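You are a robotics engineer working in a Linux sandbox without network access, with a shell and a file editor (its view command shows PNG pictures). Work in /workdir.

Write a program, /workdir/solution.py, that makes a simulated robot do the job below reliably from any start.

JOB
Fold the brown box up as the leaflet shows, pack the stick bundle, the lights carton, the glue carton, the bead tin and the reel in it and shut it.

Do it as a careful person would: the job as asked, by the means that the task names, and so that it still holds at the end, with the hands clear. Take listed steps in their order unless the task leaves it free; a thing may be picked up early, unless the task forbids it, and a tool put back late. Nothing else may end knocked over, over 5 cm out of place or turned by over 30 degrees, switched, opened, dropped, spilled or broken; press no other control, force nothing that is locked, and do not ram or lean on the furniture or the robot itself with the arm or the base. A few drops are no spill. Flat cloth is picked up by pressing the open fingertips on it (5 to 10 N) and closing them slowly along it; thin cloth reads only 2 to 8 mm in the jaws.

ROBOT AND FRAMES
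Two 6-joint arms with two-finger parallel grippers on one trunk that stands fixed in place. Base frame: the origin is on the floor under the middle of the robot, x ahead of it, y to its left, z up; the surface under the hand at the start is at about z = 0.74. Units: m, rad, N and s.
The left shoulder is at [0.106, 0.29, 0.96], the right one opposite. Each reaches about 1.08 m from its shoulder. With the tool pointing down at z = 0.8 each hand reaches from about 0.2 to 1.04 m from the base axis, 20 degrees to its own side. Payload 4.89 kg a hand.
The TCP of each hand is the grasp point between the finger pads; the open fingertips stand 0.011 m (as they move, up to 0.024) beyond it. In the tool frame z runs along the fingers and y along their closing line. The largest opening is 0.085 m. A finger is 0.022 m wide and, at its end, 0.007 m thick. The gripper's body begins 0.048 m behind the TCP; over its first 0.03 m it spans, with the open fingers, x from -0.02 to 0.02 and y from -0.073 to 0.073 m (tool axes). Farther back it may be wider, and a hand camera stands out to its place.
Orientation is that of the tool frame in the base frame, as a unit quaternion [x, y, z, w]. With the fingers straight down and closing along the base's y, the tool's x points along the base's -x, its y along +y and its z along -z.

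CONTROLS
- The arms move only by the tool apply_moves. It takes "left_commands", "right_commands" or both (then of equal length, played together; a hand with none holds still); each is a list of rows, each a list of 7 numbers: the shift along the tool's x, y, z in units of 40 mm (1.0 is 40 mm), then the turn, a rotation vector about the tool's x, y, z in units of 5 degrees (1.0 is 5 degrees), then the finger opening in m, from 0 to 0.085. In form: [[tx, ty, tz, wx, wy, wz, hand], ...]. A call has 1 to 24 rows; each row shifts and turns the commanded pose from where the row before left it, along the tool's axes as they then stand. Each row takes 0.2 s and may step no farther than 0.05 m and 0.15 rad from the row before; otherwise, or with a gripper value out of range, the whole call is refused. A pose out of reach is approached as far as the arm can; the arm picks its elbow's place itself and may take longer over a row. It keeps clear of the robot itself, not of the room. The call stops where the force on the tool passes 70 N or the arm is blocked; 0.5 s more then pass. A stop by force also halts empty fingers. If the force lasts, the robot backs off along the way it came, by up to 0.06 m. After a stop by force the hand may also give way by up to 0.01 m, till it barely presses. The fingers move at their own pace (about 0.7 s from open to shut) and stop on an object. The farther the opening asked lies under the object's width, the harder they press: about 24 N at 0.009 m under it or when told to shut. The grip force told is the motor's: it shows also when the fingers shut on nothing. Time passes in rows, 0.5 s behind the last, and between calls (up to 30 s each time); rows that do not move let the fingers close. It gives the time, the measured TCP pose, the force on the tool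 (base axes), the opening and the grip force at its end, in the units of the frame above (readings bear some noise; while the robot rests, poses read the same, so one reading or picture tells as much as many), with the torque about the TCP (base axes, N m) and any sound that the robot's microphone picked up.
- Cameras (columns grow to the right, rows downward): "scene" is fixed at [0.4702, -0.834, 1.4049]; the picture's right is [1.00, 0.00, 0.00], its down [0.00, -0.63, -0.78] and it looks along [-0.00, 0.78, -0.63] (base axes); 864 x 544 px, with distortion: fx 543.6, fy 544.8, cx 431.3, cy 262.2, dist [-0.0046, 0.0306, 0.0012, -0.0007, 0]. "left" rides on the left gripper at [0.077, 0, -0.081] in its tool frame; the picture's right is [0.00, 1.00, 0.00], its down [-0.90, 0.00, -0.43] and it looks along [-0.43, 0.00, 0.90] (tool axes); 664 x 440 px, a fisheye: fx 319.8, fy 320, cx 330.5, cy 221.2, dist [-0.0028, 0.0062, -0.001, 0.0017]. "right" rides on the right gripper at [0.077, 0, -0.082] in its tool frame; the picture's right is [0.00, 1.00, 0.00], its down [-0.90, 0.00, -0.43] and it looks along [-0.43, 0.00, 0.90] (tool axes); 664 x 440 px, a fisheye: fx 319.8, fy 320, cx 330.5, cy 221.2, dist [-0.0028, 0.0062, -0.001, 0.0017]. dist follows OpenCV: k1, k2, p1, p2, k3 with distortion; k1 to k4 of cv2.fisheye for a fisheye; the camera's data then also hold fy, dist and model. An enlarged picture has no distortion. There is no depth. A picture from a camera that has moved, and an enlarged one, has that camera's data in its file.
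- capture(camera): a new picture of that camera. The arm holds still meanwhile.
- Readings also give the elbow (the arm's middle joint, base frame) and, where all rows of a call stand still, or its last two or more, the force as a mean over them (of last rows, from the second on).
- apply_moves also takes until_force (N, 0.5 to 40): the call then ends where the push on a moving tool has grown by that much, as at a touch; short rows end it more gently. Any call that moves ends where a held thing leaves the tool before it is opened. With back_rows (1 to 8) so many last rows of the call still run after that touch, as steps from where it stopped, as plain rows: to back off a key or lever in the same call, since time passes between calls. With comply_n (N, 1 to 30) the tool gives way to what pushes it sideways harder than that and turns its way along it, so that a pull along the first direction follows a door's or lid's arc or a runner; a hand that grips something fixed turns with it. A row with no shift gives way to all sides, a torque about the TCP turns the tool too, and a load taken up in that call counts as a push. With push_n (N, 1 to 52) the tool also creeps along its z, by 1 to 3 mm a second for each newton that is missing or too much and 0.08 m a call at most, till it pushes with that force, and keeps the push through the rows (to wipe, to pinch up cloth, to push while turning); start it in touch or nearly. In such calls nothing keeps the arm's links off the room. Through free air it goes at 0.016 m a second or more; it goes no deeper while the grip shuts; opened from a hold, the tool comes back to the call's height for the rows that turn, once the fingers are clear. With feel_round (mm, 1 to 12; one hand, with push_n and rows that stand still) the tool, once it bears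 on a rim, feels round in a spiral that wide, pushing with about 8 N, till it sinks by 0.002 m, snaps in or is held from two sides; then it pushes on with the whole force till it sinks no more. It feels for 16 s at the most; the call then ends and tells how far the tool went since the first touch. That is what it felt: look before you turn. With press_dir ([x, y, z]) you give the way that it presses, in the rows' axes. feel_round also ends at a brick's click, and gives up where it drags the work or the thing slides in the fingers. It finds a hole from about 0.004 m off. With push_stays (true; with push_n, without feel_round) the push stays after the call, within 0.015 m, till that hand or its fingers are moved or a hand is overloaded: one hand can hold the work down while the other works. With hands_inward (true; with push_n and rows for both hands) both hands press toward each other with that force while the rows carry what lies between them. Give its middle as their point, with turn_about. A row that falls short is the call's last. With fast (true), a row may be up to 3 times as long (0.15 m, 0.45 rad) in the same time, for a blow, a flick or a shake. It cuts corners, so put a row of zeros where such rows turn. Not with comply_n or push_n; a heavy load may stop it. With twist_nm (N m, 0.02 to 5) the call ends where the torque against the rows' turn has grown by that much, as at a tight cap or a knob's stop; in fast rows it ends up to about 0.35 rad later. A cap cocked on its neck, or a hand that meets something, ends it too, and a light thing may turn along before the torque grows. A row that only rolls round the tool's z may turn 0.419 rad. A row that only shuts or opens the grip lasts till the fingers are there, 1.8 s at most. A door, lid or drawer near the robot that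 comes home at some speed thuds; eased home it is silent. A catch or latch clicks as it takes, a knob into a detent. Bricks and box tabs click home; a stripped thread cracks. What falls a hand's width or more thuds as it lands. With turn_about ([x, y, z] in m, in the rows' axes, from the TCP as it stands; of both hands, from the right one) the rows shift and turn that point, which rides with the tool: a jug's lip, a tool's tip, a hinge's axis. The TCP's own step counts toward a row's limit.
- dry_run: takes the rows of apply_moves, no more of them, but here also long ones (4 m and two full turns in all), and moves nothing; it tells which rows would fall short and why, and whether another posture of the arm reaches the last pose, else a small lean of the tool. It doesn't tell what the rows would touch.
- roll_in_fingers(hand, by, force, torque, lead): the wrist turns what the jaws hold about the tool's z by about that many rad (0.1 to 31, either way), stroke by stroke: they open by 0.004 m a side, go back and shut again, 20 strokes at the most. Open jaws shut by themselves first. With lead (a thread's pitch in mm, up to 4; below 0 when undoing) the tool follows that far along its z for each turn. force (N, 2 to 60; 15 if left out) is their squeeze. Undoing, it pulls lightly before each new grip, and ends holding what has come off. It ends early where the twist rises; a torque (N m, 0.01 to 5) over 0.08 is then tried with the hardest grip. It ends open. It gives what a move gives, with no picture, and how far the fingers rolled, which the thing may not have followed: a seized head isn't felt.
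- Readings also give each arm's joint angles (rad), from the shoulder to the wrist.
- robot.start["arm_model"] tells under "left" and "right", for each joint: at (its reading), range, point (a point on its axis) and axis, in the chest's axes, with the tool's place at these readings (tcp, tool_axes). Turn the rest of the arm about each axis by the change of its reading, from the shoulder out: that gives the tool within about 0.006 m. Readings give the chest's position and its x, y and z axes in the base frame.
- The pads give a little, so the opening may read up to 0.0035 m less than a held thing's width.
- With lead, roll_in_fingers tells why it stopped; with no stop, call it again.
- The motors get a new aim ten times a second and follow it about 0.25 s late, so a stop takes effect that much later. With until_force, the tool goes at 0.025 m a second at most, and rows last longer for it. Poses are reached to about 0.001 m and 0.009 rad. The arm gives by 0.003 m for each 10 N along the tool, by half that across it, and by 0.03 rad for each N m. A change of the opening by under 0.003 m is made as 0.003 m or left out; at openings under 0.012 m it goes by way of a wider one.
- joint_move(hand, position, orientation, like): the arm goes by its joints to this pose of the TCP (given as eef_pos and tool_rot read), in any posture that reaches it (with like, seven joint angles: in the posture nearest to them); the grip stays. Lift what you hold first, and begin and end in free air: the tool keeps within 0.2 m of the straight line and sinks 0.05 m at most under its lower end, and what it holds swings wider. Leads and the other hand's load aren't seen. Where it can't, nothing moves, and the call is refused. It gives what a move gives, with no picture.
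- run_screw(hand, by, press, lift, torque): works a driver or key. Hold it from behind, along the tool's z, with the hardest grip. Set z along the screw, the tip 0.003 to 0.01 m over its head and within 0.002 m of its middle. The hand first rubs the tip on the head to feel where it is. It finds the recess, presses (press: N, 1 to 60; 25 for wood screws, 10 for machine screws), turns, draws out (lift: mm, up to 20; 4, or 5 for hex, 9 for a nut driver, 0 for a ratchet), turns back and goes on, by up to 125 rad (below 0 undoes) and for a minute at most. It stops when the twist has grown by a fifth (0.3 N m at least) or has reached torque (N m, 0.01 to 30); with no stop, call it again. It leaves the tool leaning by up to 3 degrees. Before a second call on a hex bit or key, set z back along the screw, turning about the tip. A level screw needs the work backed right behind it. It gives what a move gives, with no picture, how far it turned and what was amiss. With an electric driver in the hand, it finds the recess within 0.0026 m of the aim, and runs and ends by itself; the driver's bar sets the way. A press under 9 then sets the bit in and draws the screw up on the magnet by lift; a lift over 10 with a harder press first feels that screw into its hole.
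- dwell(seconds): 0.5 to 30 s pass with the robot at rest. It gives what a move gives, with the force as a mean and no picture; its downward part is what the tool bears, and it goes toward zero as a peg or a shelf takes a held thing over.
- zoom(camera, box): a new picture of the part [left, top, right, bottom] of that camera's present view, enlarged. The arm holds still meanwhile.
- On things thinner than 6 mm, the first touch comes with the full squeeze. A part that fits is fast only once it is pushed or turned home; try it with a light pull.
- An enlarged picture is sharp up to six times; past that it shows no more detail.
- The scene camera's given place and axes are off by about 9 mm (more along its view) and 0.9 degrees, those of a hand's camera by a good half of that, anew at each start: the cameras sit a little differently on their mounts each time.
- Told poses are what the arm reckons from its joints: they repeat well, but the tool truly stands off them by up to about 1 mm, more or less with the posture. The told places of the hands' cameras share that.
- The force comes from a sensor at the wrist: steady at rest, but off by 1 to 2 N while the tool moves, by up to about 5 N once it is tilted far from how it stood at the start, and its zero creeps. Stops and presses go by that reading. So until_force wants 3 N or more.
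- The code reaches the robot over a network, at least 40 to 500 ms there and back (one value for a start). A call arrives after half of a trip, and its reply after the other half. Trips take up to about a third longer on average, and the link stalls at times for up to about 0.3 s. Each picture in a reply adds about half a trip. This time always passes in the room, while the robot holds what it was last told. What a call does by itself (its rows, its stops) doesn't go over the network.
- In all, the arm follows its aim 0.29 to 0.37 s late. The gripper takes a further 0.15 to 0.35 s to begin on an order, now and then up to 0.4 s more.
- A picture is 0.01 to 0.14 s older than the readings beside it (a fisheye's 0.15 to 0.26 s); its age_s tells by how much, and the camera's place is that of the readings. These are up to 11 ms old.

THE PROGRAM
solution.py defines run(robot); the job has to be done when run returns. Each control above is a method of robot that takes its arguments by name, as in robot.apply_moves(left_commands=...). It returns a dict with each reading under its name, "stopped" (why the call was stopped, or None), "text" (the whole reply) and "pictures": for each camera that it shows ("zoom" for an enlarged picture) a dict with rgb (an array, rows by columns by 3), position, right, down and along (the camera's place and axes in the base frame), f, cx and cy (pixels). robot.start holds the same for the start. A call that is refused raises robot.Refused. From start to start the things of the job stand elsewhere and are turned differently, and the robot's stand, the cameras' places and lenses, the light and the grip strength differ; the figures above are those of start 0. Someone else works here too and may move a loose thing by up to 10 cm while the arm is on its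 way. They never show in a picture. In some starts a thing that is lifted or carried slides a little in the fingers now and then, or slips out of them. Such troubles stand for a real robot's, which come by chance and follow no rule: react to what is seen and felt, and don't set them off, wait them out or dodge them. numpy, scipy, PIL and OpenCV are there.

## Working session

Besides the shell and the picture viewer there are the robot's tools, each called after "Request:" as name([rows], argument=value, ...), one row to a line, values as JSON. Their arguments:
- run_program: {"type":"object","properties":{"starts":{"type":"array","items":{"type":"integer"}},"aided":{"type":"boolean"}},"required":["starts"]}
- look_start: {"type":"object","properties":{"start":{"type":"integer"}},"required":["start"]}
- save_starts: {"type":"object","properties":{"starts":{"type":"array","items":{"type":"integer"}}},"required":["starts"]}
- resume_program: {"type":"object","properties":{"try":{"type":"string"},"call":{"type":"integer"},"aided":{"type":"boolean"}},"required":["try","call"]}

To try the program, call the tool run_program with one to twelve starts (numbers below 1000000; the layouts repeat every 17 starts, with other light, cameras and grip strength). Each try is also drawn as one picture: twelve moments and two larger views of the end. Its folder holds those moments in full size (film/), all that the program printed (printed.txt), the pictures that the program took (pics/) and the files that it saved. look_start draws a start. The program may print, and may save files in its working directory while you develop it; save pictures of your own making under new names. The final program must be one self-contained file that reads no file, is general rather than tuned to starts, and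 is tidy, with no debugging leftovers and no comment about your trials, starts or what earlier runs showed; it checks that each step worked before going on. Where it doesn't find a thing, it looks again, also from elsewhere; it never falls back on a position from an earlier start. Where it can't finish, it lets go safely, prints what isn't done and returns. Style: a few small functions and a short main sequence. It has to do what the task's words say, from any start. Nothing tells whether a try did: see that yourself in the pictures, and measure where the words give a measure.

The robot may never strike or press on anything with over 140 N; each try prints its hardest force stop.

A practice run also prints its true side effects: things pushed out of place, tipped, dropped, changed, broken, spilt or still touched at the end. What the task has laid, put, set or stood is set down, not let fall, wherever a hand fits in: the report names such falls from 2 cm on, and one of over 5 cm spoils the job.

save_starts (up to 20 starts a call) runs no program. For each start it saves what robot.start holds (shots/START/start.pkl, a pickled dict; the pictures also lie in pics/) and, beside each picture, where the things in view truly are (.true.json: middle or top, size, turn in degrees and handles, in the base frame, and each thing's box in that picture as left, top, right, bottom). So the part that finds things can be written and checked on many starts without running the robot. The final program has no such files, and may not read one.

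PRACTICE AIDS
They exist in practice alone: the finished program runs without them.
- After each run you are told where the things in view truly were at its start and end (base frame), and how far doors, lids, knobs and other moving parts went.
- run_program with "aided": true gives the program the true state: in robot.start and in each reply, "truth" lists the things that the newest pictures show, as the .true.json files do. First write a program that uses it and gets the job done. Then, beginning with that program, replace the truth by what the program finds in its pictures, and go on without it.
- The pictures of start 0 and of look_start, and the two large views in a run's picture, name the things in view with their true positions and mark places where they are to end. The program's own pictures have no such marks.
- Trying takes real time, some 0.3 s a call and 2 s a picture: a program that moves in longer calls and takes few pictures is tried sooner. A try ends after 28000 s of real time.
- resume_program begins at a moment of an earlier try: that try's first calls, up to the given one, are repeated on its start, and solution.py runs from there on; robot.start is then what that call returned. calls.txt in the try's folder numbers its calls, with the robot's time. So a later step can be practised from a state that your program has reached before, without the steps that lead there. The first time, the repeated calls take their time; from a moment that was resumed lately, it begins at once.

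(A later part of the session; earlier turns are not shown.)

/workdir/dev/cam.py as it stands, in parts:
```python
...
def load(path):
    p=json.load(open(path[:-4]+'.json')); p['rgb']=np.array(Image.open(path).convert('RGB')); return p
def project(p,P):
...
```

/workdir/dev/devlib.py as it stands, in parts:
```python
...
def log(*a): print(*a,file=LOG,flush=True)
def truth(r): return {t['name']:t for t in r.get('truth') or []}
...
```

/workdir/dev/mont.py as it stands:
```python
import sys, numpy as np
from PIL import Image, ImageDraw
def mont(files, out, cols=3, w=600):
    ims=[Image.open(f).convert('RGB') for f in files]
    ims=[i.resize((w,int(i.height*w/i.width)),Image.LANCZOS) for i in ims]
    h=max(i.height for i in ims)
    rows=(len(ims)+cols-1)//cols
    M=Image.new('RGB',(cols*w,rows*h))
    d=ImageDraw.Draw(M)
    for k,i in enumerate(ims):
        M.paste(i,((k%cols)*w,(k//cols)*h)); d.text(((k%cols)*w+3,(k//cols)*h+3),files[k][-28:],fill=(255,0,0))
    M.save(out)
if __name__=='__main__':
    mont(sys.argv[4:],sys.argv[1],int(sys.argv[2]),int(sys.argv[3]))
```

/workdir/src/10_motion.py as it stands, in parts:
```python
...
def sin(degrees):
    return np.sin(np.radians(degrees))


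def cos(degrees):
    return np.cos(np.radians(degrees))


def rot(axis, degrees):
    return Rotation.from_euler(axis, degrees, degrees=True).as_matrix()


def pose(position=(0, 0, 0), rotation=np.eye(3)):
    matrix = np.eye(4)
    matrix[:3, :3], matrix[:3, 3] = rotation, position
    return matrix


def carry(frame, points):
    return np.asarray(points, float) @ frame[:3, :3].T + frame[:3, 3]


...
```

View /workdir/dev/m.png

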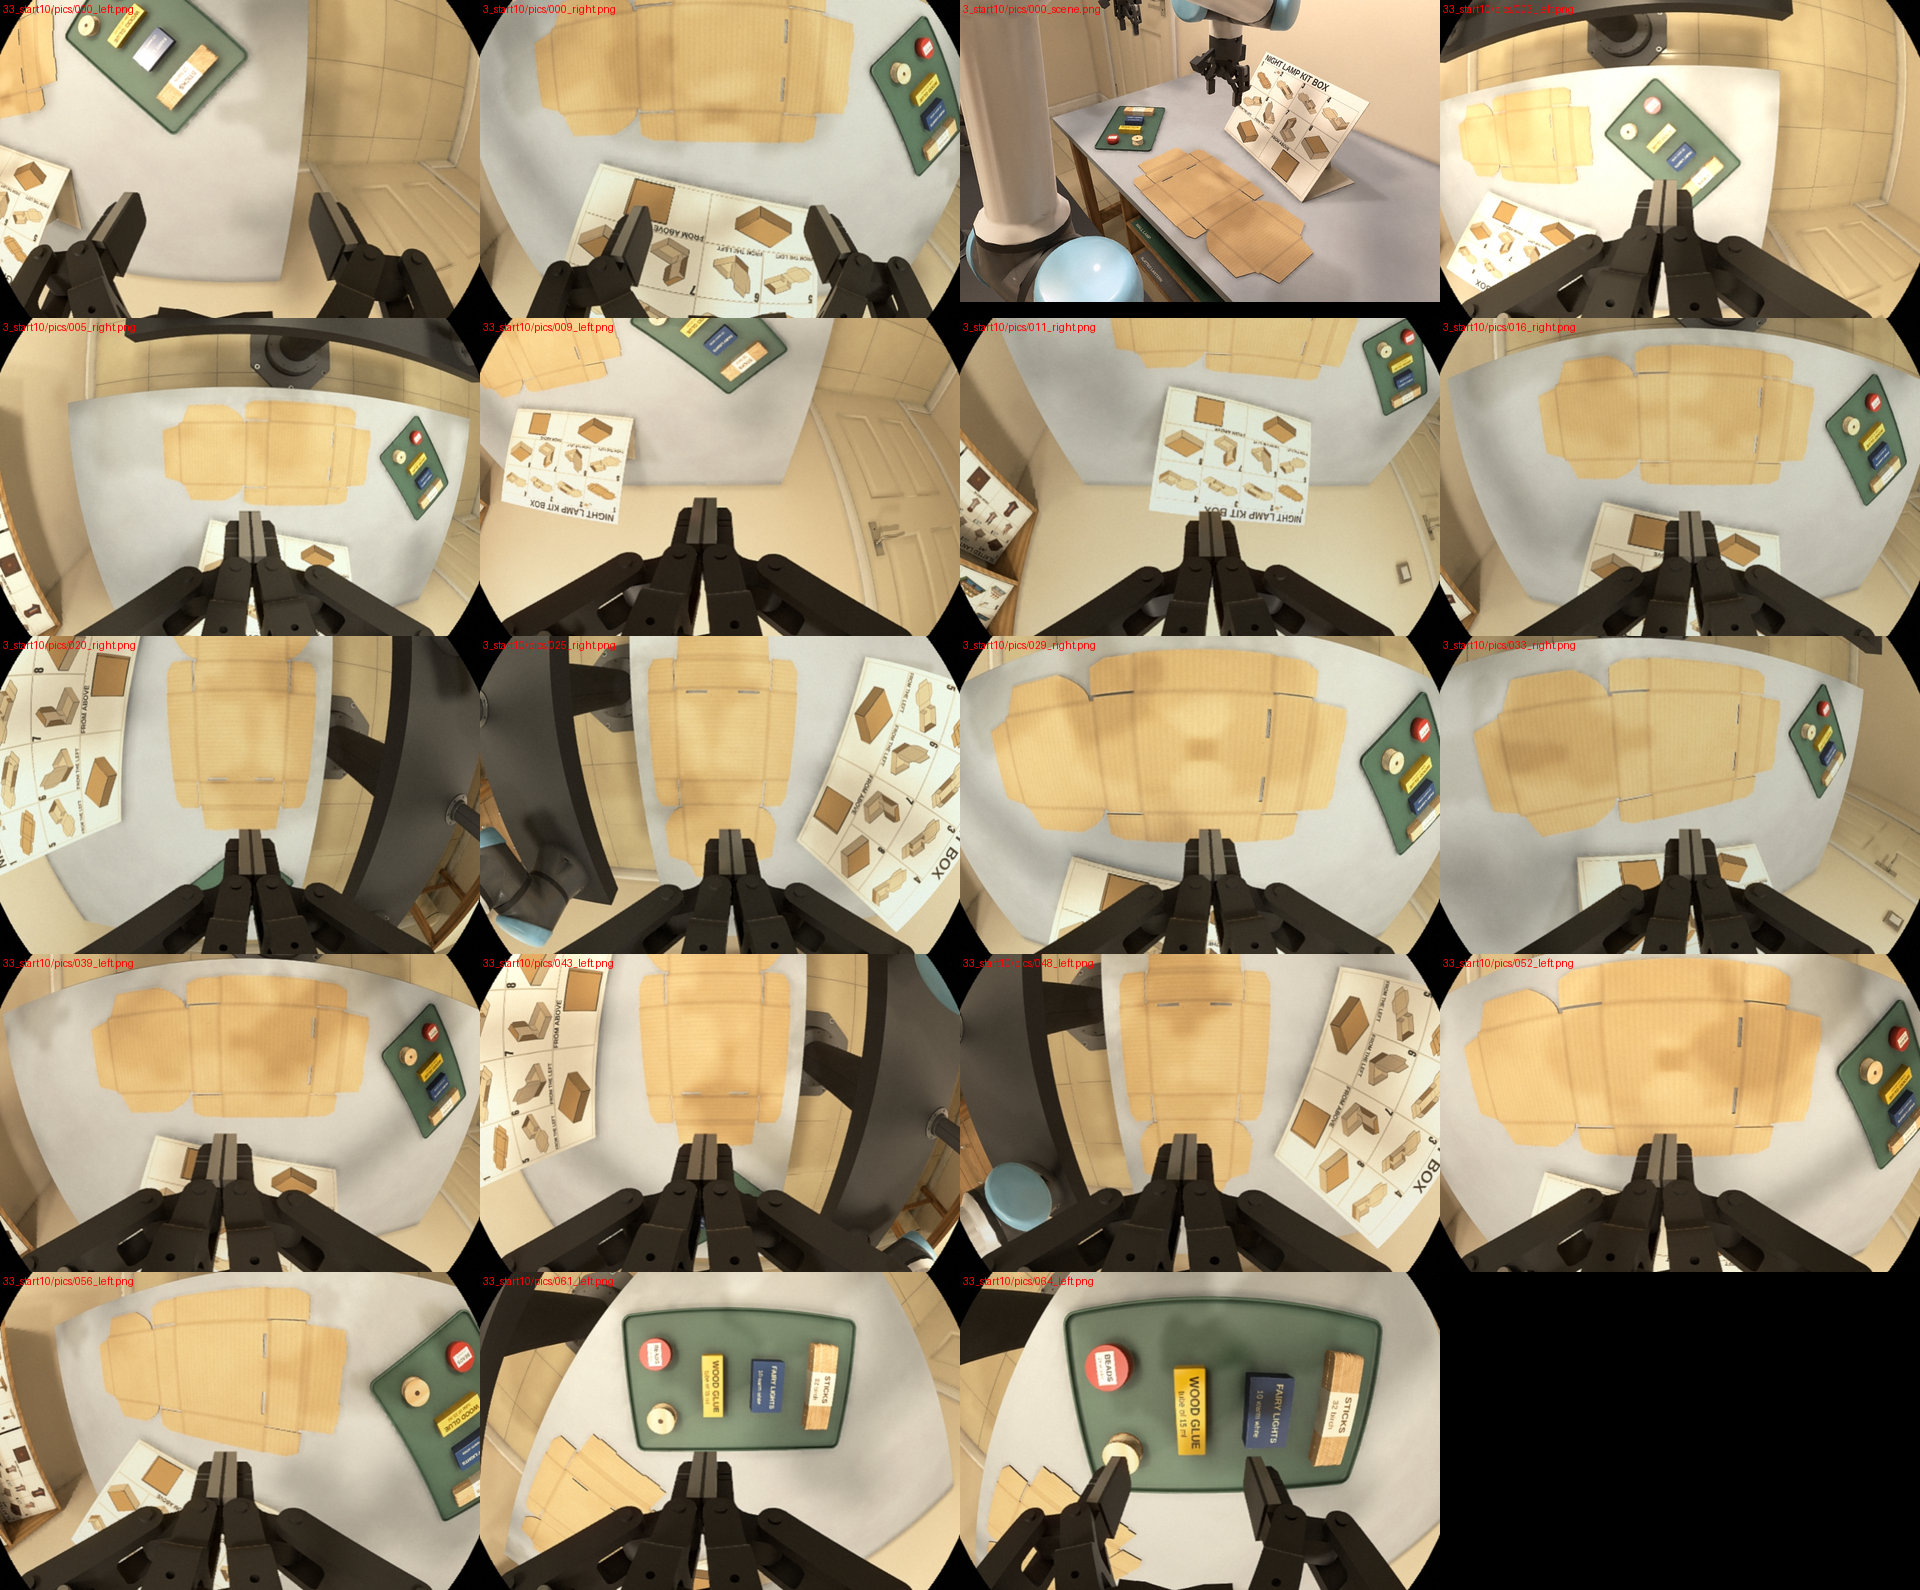

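```bash
cd /workdir && python3 dev/mont.py dev/m.png 5 380 $(ls runs/033_start9/pics/*.png | grep -v 000_) $(ls runs/033_start11/pics/*.png | grep -v 000_)
```

```text
(no output)
```

View /workdir/dev/m.png

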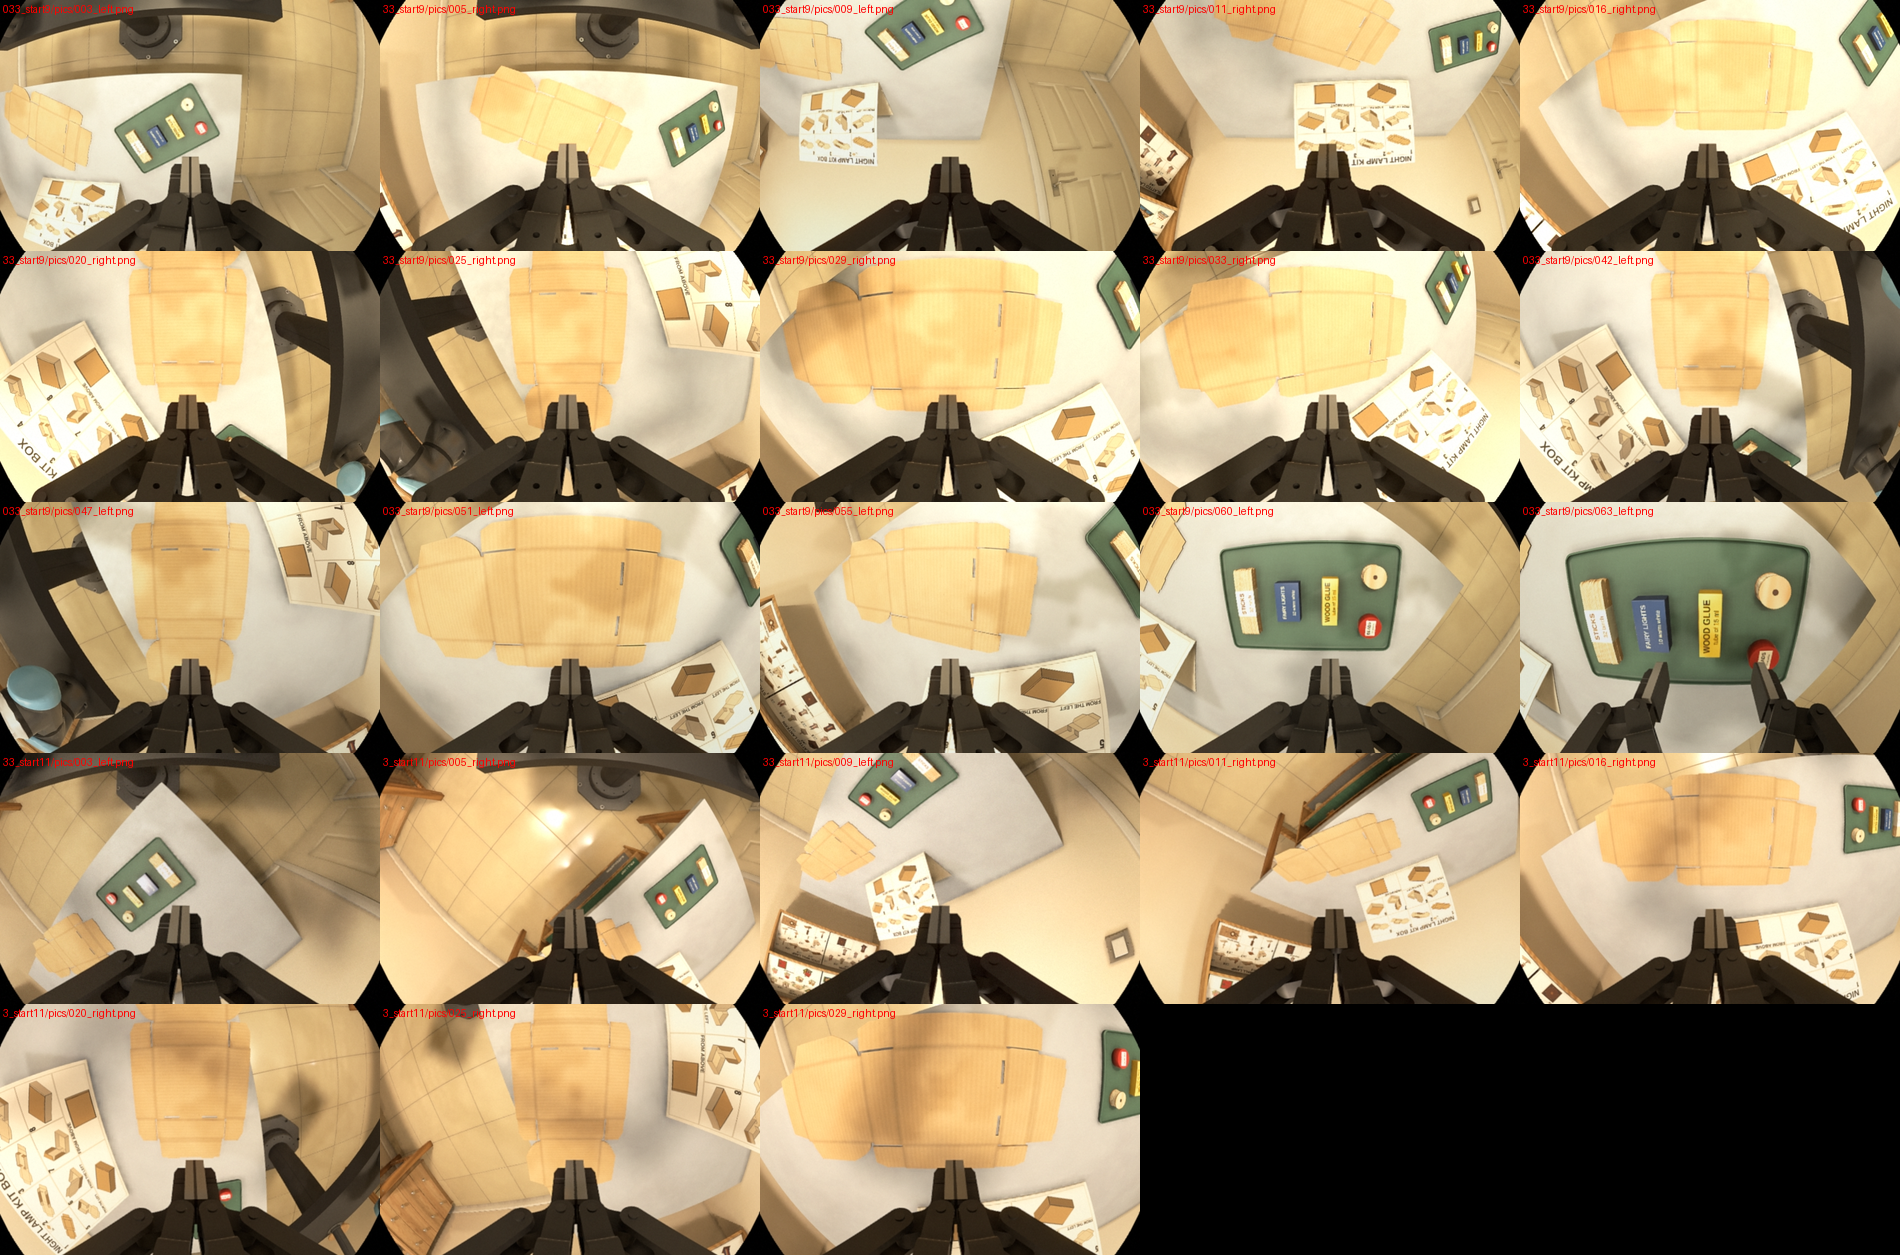

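```bash
cd /workdir && cat > dev/stat1.py <<'E'
import sys,json,glob,numpy as np,cv2
sys.path.insert(0,'dev'); from cam import *
np.set_printoptions(suppress=True,precision=2,linewidth=200)
for s in range(17):
    T={}
    for f in glob.glob(f'shots/{s}/pics/*.true.json'):
        T.update({t['name']:t for t in json.load(open(f))['things']})
    if 'brown box' not in T: print(s,'nobox'); continue
    b=T['brown box']; a=np.radians(b['yaw']-180); R=np.array([[np.cos(a),-np.sin(a),0],[np.sin(a),np.cos(a),0],[0,0,1]]); c=np.array([*b['centre'][:2],.74])
    out=f'{s:2d}'
    for cam in ('left','right'):
        p=load(glob.glob(f'shots/{s}/pics/*{cam}.png')[0])
        def samp(P):
            uv=project(p,np.array(P)/1000@R.T+c).round().astype(int); ok=(uv[:,0]>=0)&(uv[:,0]<664)&(uv[:,1]>=0)&(uv[:,1]<440)
            v=p['rgb'][uv[ok,1],uv[ok,0]].astype(float); return v[v.max(1)>95]
        C=samp([(x,y,3) for x in range(-65,66,10) for y in range(-290,180,10)])
        Tb=samp([(x,y,0) for x in (150,155,160) for y in range(-290,180,5)]+[(x,y,0) for x in range(-60,60,5) for y in (215,-365)])
        w=lambda v:np.percentile(np.log(v[:,0]/np.maximum(v[:,2],1)),[10,50,90])
        if len(C)>20 and len(Tb)>20: out+=f' | {cam[0]} card {np.median(C,0).astype(int)} {w(C)} tab {np.median(Tb,0).astype(int)} {w(Tb)}'
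    print(out)
E
ls shots/0 shots/0/pics; python3 dev/stat1.py
```

```text
shots/0:
pics
start.pkl

shots/0/pics:
000_left.json
000_left.png
000_left.true.json
000_right.json
000_right.png
000_right.true.json
000_scene.json
000_scene.png
000_scene.true.json
 0 | l card [255 211 137] [0.49 0.61 0.69] tab [244 226 201] [0.16 0.2  0.24] | r card [245 204 135] [0.51 0.6  0.67] tab [233 223 203] [0.1  0.13 0.16]
 1 | l card [212 176 112] [0.56 0.64 0.7 ] tab [193 186 166] [0.12 0.15 0.19] | r card [229 184 115] [0.63 0.68 0.74] tab [213 204 181] [0.13 0.16 0.19]
 2 | l card [235 183 113] [0.64 0.72 0.76] tab [203 186 162] [0.18 0.22 0.26] | r card [231 185 118] [0.57 0.67 0.72] tab [195 185 166] [0.14 0.16 0.19]
 3 | l card [218 185 125] [0.5  0.56 0.65] tab [193 184 163] [0.15 0.17 0.24] | r card [255 200 123] [0.56 0.73 0.83] tab [237 209 180] [0.25 0.27 0.34]
 4 | r card [238 190 121] [0.61 0.68 0.73] tab [225 214 195] [0.12 0.14 0.17]
 5 | l card [253 213 135] [0.52 0.62 0.74] tab [225 214 189] [0.15 0.17 0.2 ] | r card [179 136  85] [0.62 0.74 0.8 ] tab [186 176 154] [0.16 0.2  0.21]
 6 | l card [216 179 119] [0.57 0.6  0.67] tab [183 173 153] [0.13 0.17 0.2 ]
 7 | l card [236 188 119] [0.63 0.68 0.72] tab [196 184 159] [0.14 0.21 0.79] | r card [220 173 108] [0.66 0.7  0.74] tab [202 191 168] [0.13 0.19 0.79]
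 8 | l card [255 226 145] [0.49 0.56 0.61] tab [249 231 204] [0.18 0.2  0.24] | r card [212 169 107] [0.63 0.68 0.72] tab [191 181 161] [0.16 0.17 0.2 ]
 9 | l card [254 216 144] [0.5  0.57 0.65] tab [231 221 199] [0.14 0.15 0.16] | r card [255 233 148] [0.44 0.54 0.69] tab [254 244 213] [0.09 0.18 0.21]
10 | l card [247 202 130] [0.53 0.64 0.68] tab [235 226 205] [0.13 0.14 0.15] | r card [220 184 119] [0.54 0.62 0.68] tab [210 208 194] [0.07 0.08 0.1 ]
11 | l card [233 191 126] [0.58 0.61 0.67] tab [214 200 181] [0.15 0.16 0.18] | r card [255 216 142] [0.53 0.58 0.7 ] tab [241 223 197] [0.19 0.2  0.22]
12 | l card [254 216 145] [0.5  0.56 0.72] tab [227 212 191] [0.13 0.17 0.18] | r card [194 148  96] [0.64 0.71 0.75] tab [213 201 183] [0.14 0.16 0.17]
13 | l card [251 209 136] [0.51 0.61 0.64] tab [240 232 210] [0.09 0.13 0.2 ] | r card [255 226 138] [0.51 0.61 0.71] tab [254 236 203] [0.08 0.23 0.33]
14 | l card [243 195 123] [0.6  0.68 0.77] tab [228 214 192] [0.16 0.17 0.18] | r card [230 193 130] [0.49 0.58 0.67] tab [218 212 199] [0.08 0.09 0.11]
15 | l card [243 202 135] [0.53 0.58 0.65] tab [225 219 204] [0.09 0.1  0.11] | r card [255 217 144] [0.47 0.57 0.63] tab [230 220 203] [0.09 0.12 0.14]
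16 | l card [228 198 137] [0.47 0.51 0.6 ] tab [200 191 171] [0.11 0.16 0.21] | r card [242 194 129] [0.54 0.62 0.69] tab [217 200 180] [0.17 0.19 0.24]
```

```bash
cd /workdir && cat > dev/t1.py <<'E'
import sys,numpy as np,cv2
sys.path.insert(0,'dev'); from cam import *
rows=[]
for f in ('runs/033_start10/pics/029_right.png','runs/033_start9/pics/029_right.png'):
    im=load(f)['rgb'][10:170,400:600].astype(np.float32)
    w=np.log((im[...,0]+5)/(im[...,2]+5))
    g=lambda a:np.dstack([np.clip(a,0,255)]*3)
    rows.append(np.hstack([cv2.resize(x,None,fx=3,fy=3,interpolation=cv2.INTER_NEAREST) for x in (im,g(im[...,2]),g(w*300))]))
Image.fromarray(np.vstack(rows).astype(np.uint8)).save('dev/m.png')
E
python3 dev/t1.py
```

```text
(no output)
```

View /workdir/dev/m.png

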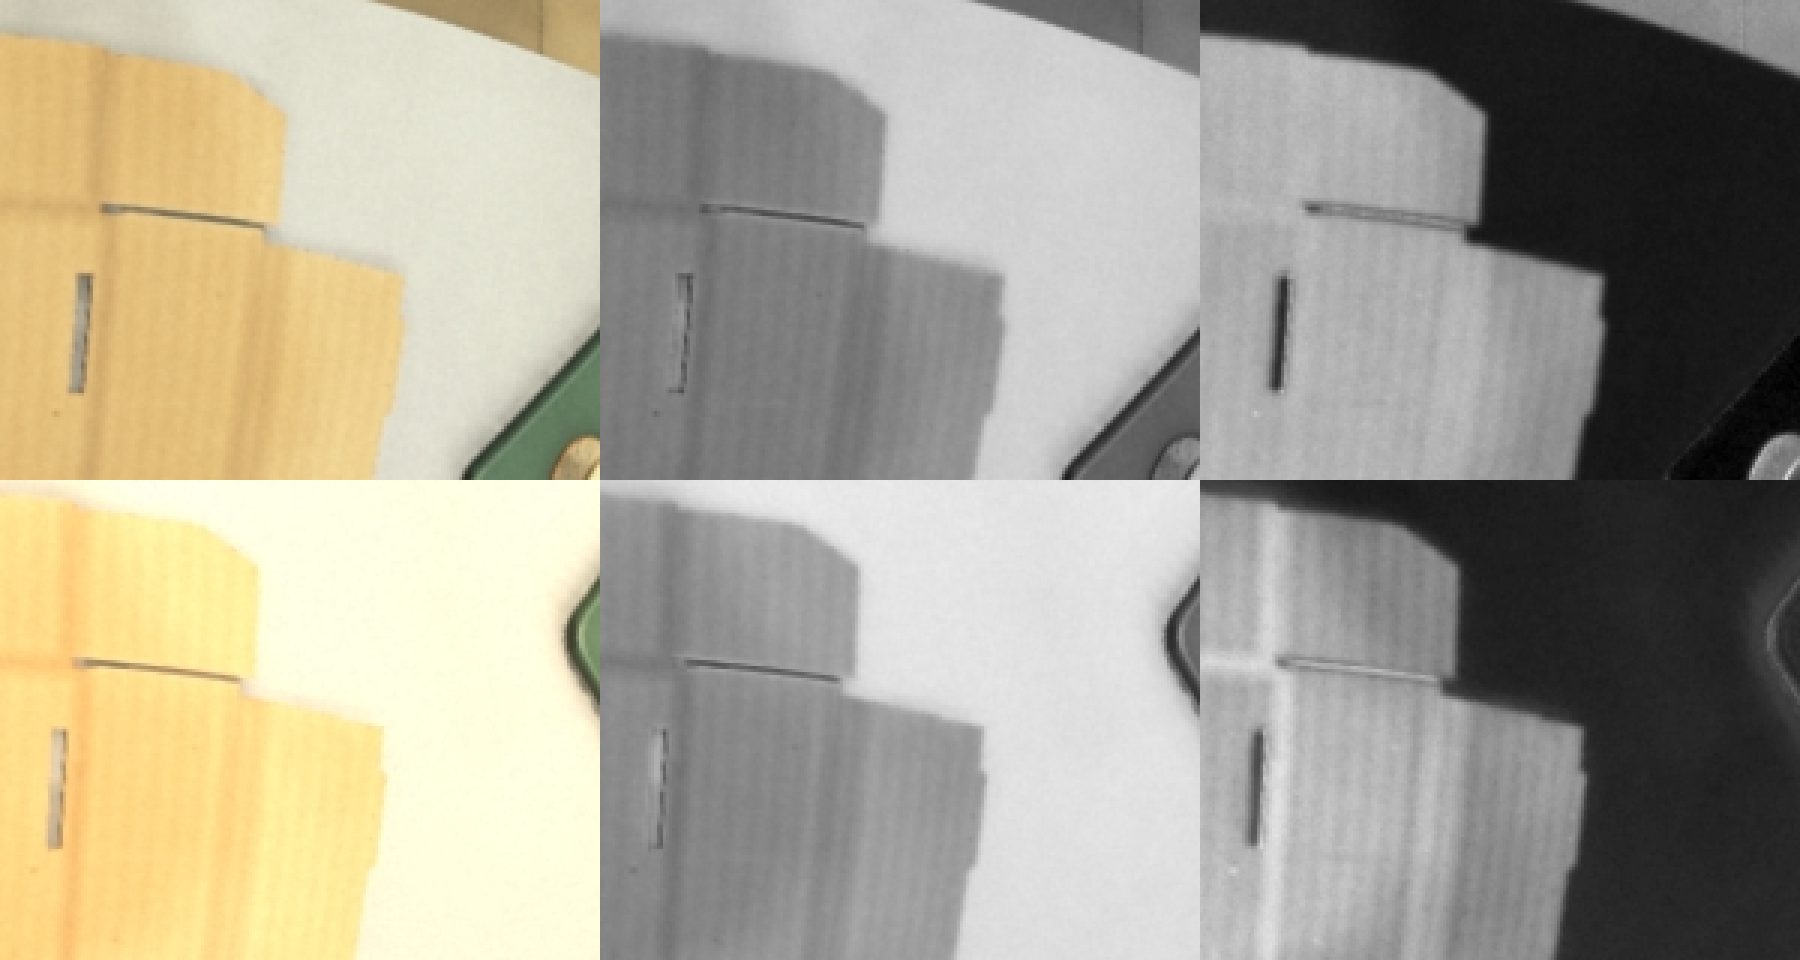

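```bash
cd /workdir
cat > dev/vlib.py <<'E'
import sys,glob,json,pickle,numpy as np,cv2
from PIL import Image
def log(*a): print(*a)
def show(*a,**k): pass
def peek(*a,**k): pass
for f in sorted(glob.glob('/workdir/src/[0-8]*.py')): exec(compile(open(f).read(),f,'exec'))
np.set_printoptions(suppress=True,precision=2,linewidth=200)
def load(path):
    p=json.load(open(path[:-4]+'.json')); p['rgb']=np.array(Image.open(path).convert('RGB')); return p
def pics(d): return sorted(glob.glob(f'/workdir/runs/{d}/pics/*.png'))
def save(im,name='/workdir/dev/m.png'): Image.fromarray(np.clip(im,0,255).astype(np.uint8)).save(name)
def grid(ims,cols):
    ims=list(ims)+[np.zeros_like(ims[0])]*(-len(ims)%cols)
    return np.vstack([np.hstack(ims[k:k+cols]) for k in range(0,len(ims),cols)])
E
cat > src/20_view.py <<'E'


# ---------------------------------------------------------------- pictures

TABLE_Z = 740.0


def on_table(x, y, angle):
    return pose((x, y, TABLE_Z), rot("z", angle))


def heading(frame):
    return np.degrees(np.arctan2(frame[1, 0], frame[0, 0]))


class View:
    """A hand camera's picture and its colour classes."""

    def __init__(self, picture, mount):
        self.lens, self.mount = picture, mount
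        self.told = pose(1000 * np.array(picture["position"]),
                         Rotation.from_matrix(np.transpose([picture[k] for k in ("right", "down", "along")])).as_matrix())
        self.rgb = picture["rgb"].astype(np.float32)
        red, green, blue = np.moveaxis(np.log(self.rgb + 5), 2, 0)
        self.warmth, self.greenness = red - blue, green - red
        self.lit = self.rgb.max(2) > 90
        self.card = self.lit & (self.warmth > 0.4)
        self.green = (self.greenness > 0.12) & (green - blue > 0.05)
        self.grey = self.lit & (self.warmth < 0.36) & (self.warmth > -0.1) & ~self.green

    def camera(self, mount=None):
        mount = self.mount if mount is None else mount
        return self.told @ pose(mount[:3], Rotation.from_rotvec(mount[3:], degrees=True).as_matrix())

    def project(self, points, mount=None):
        local, lens = carry(np.linalg.inv(self.camera(mount)), points), self.lens
        radius = np.hypot(local[..., 0], local[..., 1]) + 1e-9
        angle = np.arctan2(radius, local[..., 2])
        scale = angle * np.polyval([*lens["dist"][::-1], 1], np.minimum(angle, 1.5) ** 2) / radius
        return local[..., :2] * scale[..., None] * (lens["f"], lens["fy"]) + (lens["cx"], lens["cy"])

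    def sample(self, layer, pixels):
        return cv2.remap(layer.astype(np.float32), pixels.astype(np.float32), None, cv2.INTER_LINEAR)

    def plan(self, layer, frame, half, cell, height=0.0):
        """A layer as seen from straight above, on a level square round a frame; rows run along its y."""
        steps = np.arange(-(half // cell), half // cell + 1) * cell
        x, y = np.meshgrid(steps, steps)
        return self.sample(layer, self.project(carry(frame, np.dstack([x, y, np.full(x.shape, height)]))))
E
cat > dev/t2.py <<'E'
exec(open('/workdir/dev/vlib.py').read())
rows=[]
for s in (6,9,10,11):
    V=[View(load(f),np.zeros(6)) for f in pics(f'033_start{s}')[3:7]]
    F=on_table(600,-100,-90)
    maps=[v.plan(v.rgb,F,900,4) for v in V]
    seen=[v.plan(v.rgb.max(2)>60,F,900,4) for v in V]
    a=sum(m*w[...,None] for m,w in zip(maps,seen))/(sum(seen)[...,None]+1e-6)
    g=[sum(v.plan(l(v),F,900,4) for v in V)/(sum(seen)+1e-6)*255 for l in (lambda v:v.card,lambda v:v.green,lambda v:v.grey)]
    rows+= [a[::-1],np.dstack(g)[::-1]]
save(grid(rows,4))
E
python3 dev/t2.py
```

```text
(no output)
```

View /workdir/dev/m.png

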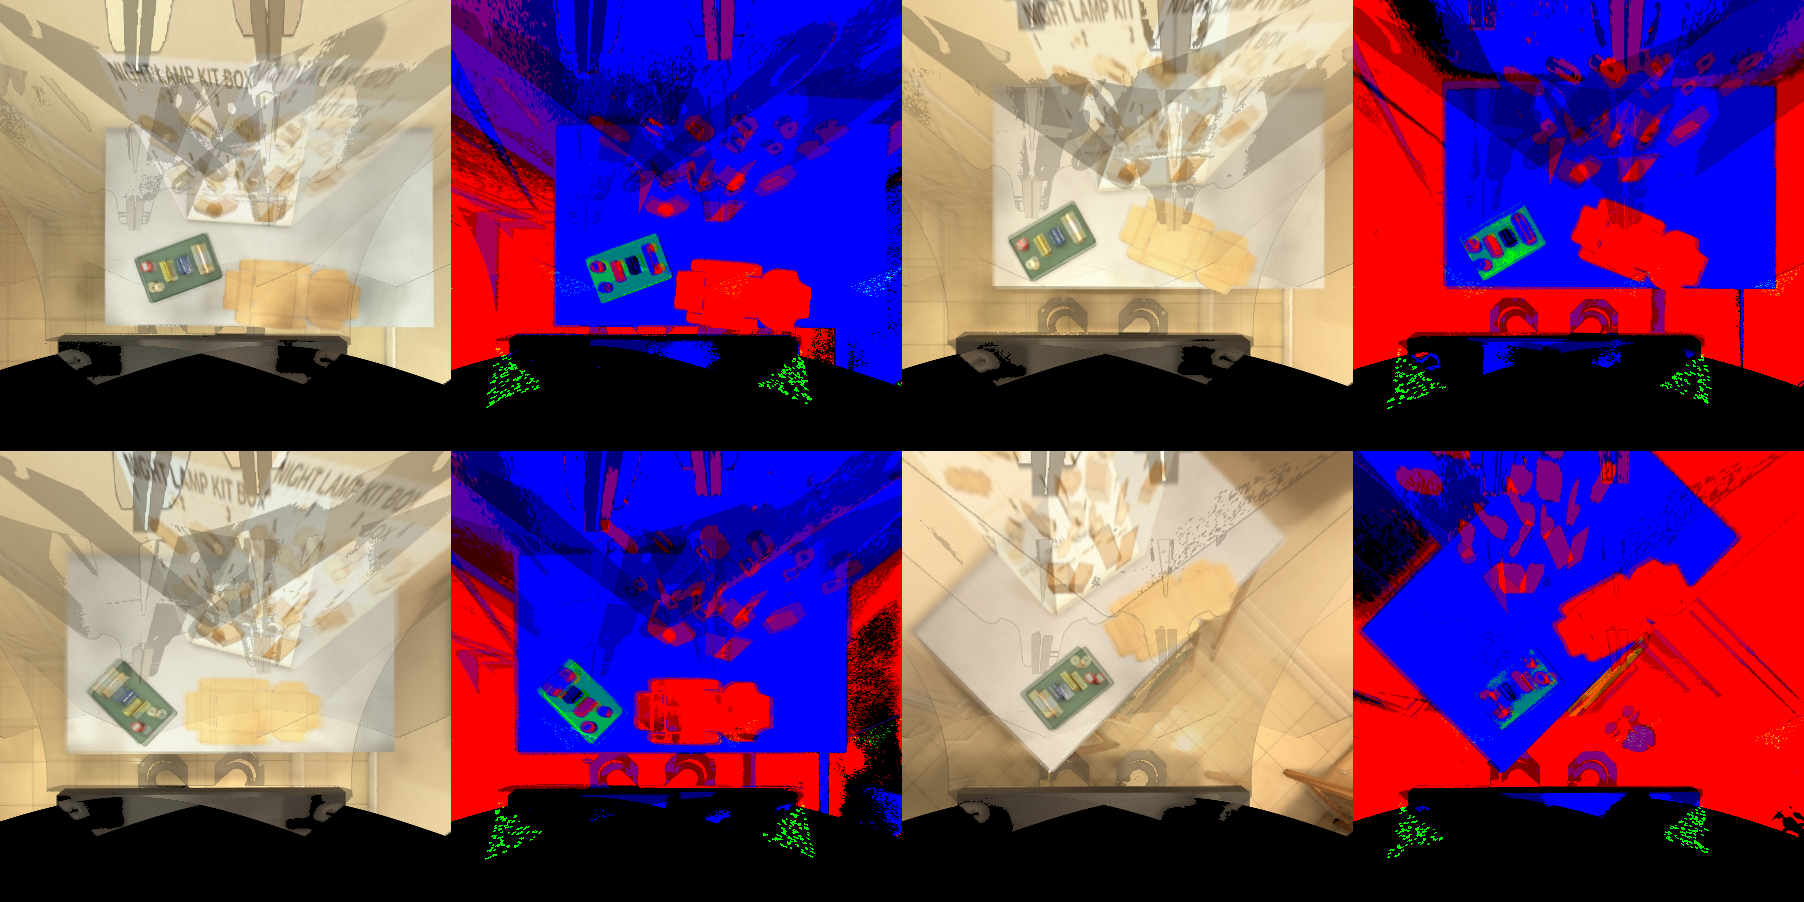

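```bash
cd /workdir && cat > dev/t3.py <<'E'
exec(open('/workdir/dev/vlib.py').read())
rows=[]
for s in (6,9,10,11):
    T,B=pickle.load(open(f'runs/033_start{s}/truth.pkl','rb'))
    t=[v for k,v in T.items() if 'leaflet' in k]; print(t)
    t=t[0]
    v=View(load(pics(f'033_start{s}')[6]),np.zeros(6))
    L=on_table(t['centre'][0]*1000,t['centre'][1]*1000,t['yaw']+90)
    u,h=np.meshgrid(np.arange(240,-240,-1.),np.arange(290,-30,-.8))
    P=np.dstack([-97+h*0.727,u,h])
    im=v.sample(v.rgb,v.project(carry(L,P)))
    for k in range(40,480,50): im[::4,k]=(255,0,0)
    for z in range(0,290,50): im[int((290-z)/.8),::4]=(255,0,0)
    rows.append(im)
save(grid(rows,4))
E
python3 dev/t3.py
```

```text
[{'name': 'brown box leaflet', 'centre': [0.707, -0.156, 0.873], 'size': [0.42, 0.193, 0.265], 'yaw': -94.0, 'tilt': 0, 'foot_top_z': [0.74, 1.005]}]
[]Traceback (most recent call last):
  File "/workdir/dev/t3.py", line 6, in <module>
    t=t[0]
      ~^^^
IndexError: list index out of range
```

View /workdir/dev/m.png

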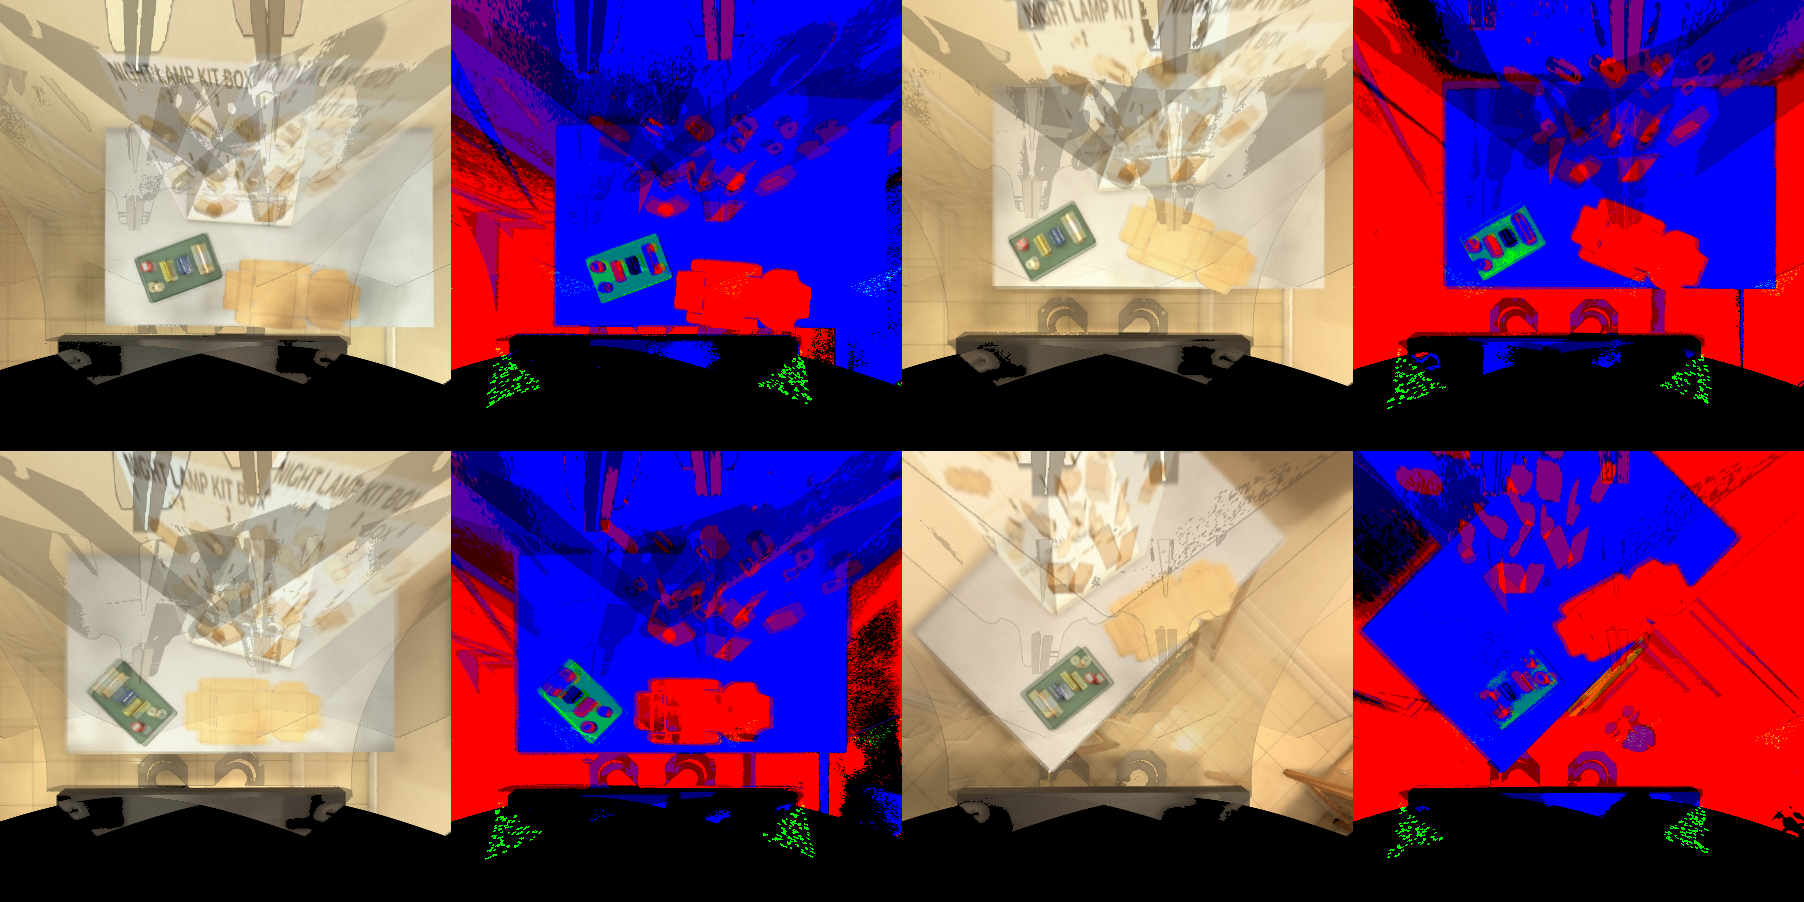

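```bash
cd /workdir && sed -i 's/    t=t\[0\]/    if not t: continue\n    t=t[0]/' dev/t3.py && sed -i 's/grid(rows,4)/grid(rows,len(rows))/' dev/t3.py && python3 dev/t3.py
```

```text
[{'name': 'brown box leaflet', 'centre': [0.707, -0.156, 0.873], 'size': [0.42, 0.193, 0.265], 'yaw': -94.0, 'tilt': 0, 'foot_top_z': [0.74, 1.005]}]
[]
[{'name': 'brown box leaflet', 'centre': [0.779, -0.181, 0.873], 'size': [0.42, 0.193, 0.265], 'yaw': -104.0, 'tilt': 0, 'foot_top_z': [0.74, 1.005]}]
[]
```

View /workdir/dev/m.png

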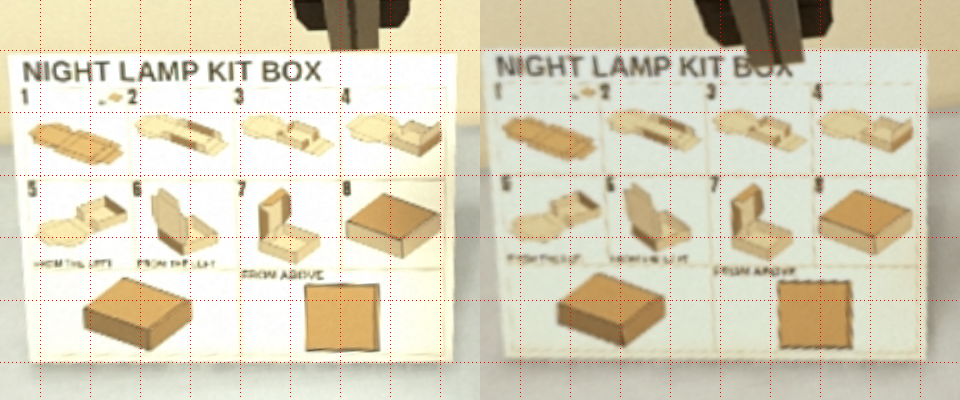

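```bash
cd /workdir && cat > dev/t3.py <<'E'
exec(open('/workdir/dev/vlib.py').read())
rows=[]
for s in (6,10):
  for k in (5,6):
    T,B=pickle.load(open(f'runs/033_start{s}/truth.pkl','rb'))
    t=[v for k,v in T.items() if 'leaflet' in k][0]
    v=View(load(pics(f'033_start{s}')[k]),np.zeros(6))
    L=on_table(t['centre'][0]*1000,t['centre'][1]*1000,t['yaw']+90)
    u,h=np.meshgrid(np.arange(240,-240,-1.),np.arange(290,-30,-1.))
    P=np.dstack([-97+h*0.577,u,h])
    im=v.sample(v.rgb,v.project(carry(L,P)))
    w=v.sample(v.warmth,v.project(carry(L,P)))
    m=cv2.morphologyEx(((w>0.33)&(h<230)&(h>0)&(abs(u)<215)).astype(np.uint8),cv2.MORPH_OPEN,np.ones((5,5)))
    n,lab,st,c=cv2.connectedComponentsWithStats(m)
    print([(int(240-x),int(290-y),int(a[2]),int(a[3])) for (x,y),a in zip(c[1:],st[1:]) if a[4]>500])
    rows.append(im)
save(grid(rows,len(rows)))
E
python3 dev/t3.py
```

```text
[(47, 198, 78, 29), (-51, 198, 76, 29), (-157, 198, 86, 31), (147, 189, 83, 34), (-45, 118, 56, 61), (52, 121, 60, 52), (-153, 123, 93, 53), (145, 123, 84, 40), (210, 70, 7, 108), (97, 46, 106, 63), (-101, 43, 74, 61)]
[(-171, 194, 55, 29), (149, 189, 84, 34), (-60, 196, 41, 22), (-45, 117, 57, 62), (54, 119, 60, 51), (-153, 120, 90, 53), (147, 123, 82, 38), (100, 43, 107, 64), (-102, 40, 73, 60)]
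[(208, 196, 13, 63), (36, 197, 80, 31), (-170, 197, 85, 31), (-64, 197, 79, 29), (138, 188, 86, 35), (-58, 115, 58, 63), (42, 118, 62, 54), (-166, 119, 92, 53), (136, 121, 85, 41), (206, 66, 15, 77), (87, 41, 108, 64), (-116, 38, 75, 62)]
[(-153, 198, 84, 31), (44, 198, 59, 26), (154, 192, 83, 34), (-57, 197, 53, 24), (-39, 119, 57, 61), (59, 122, 59, 52), (-146, 122, 89, 53), (151, 126, 82, 38), (105, 47, 106, 63), (-95, 42, 74, 60)]
```

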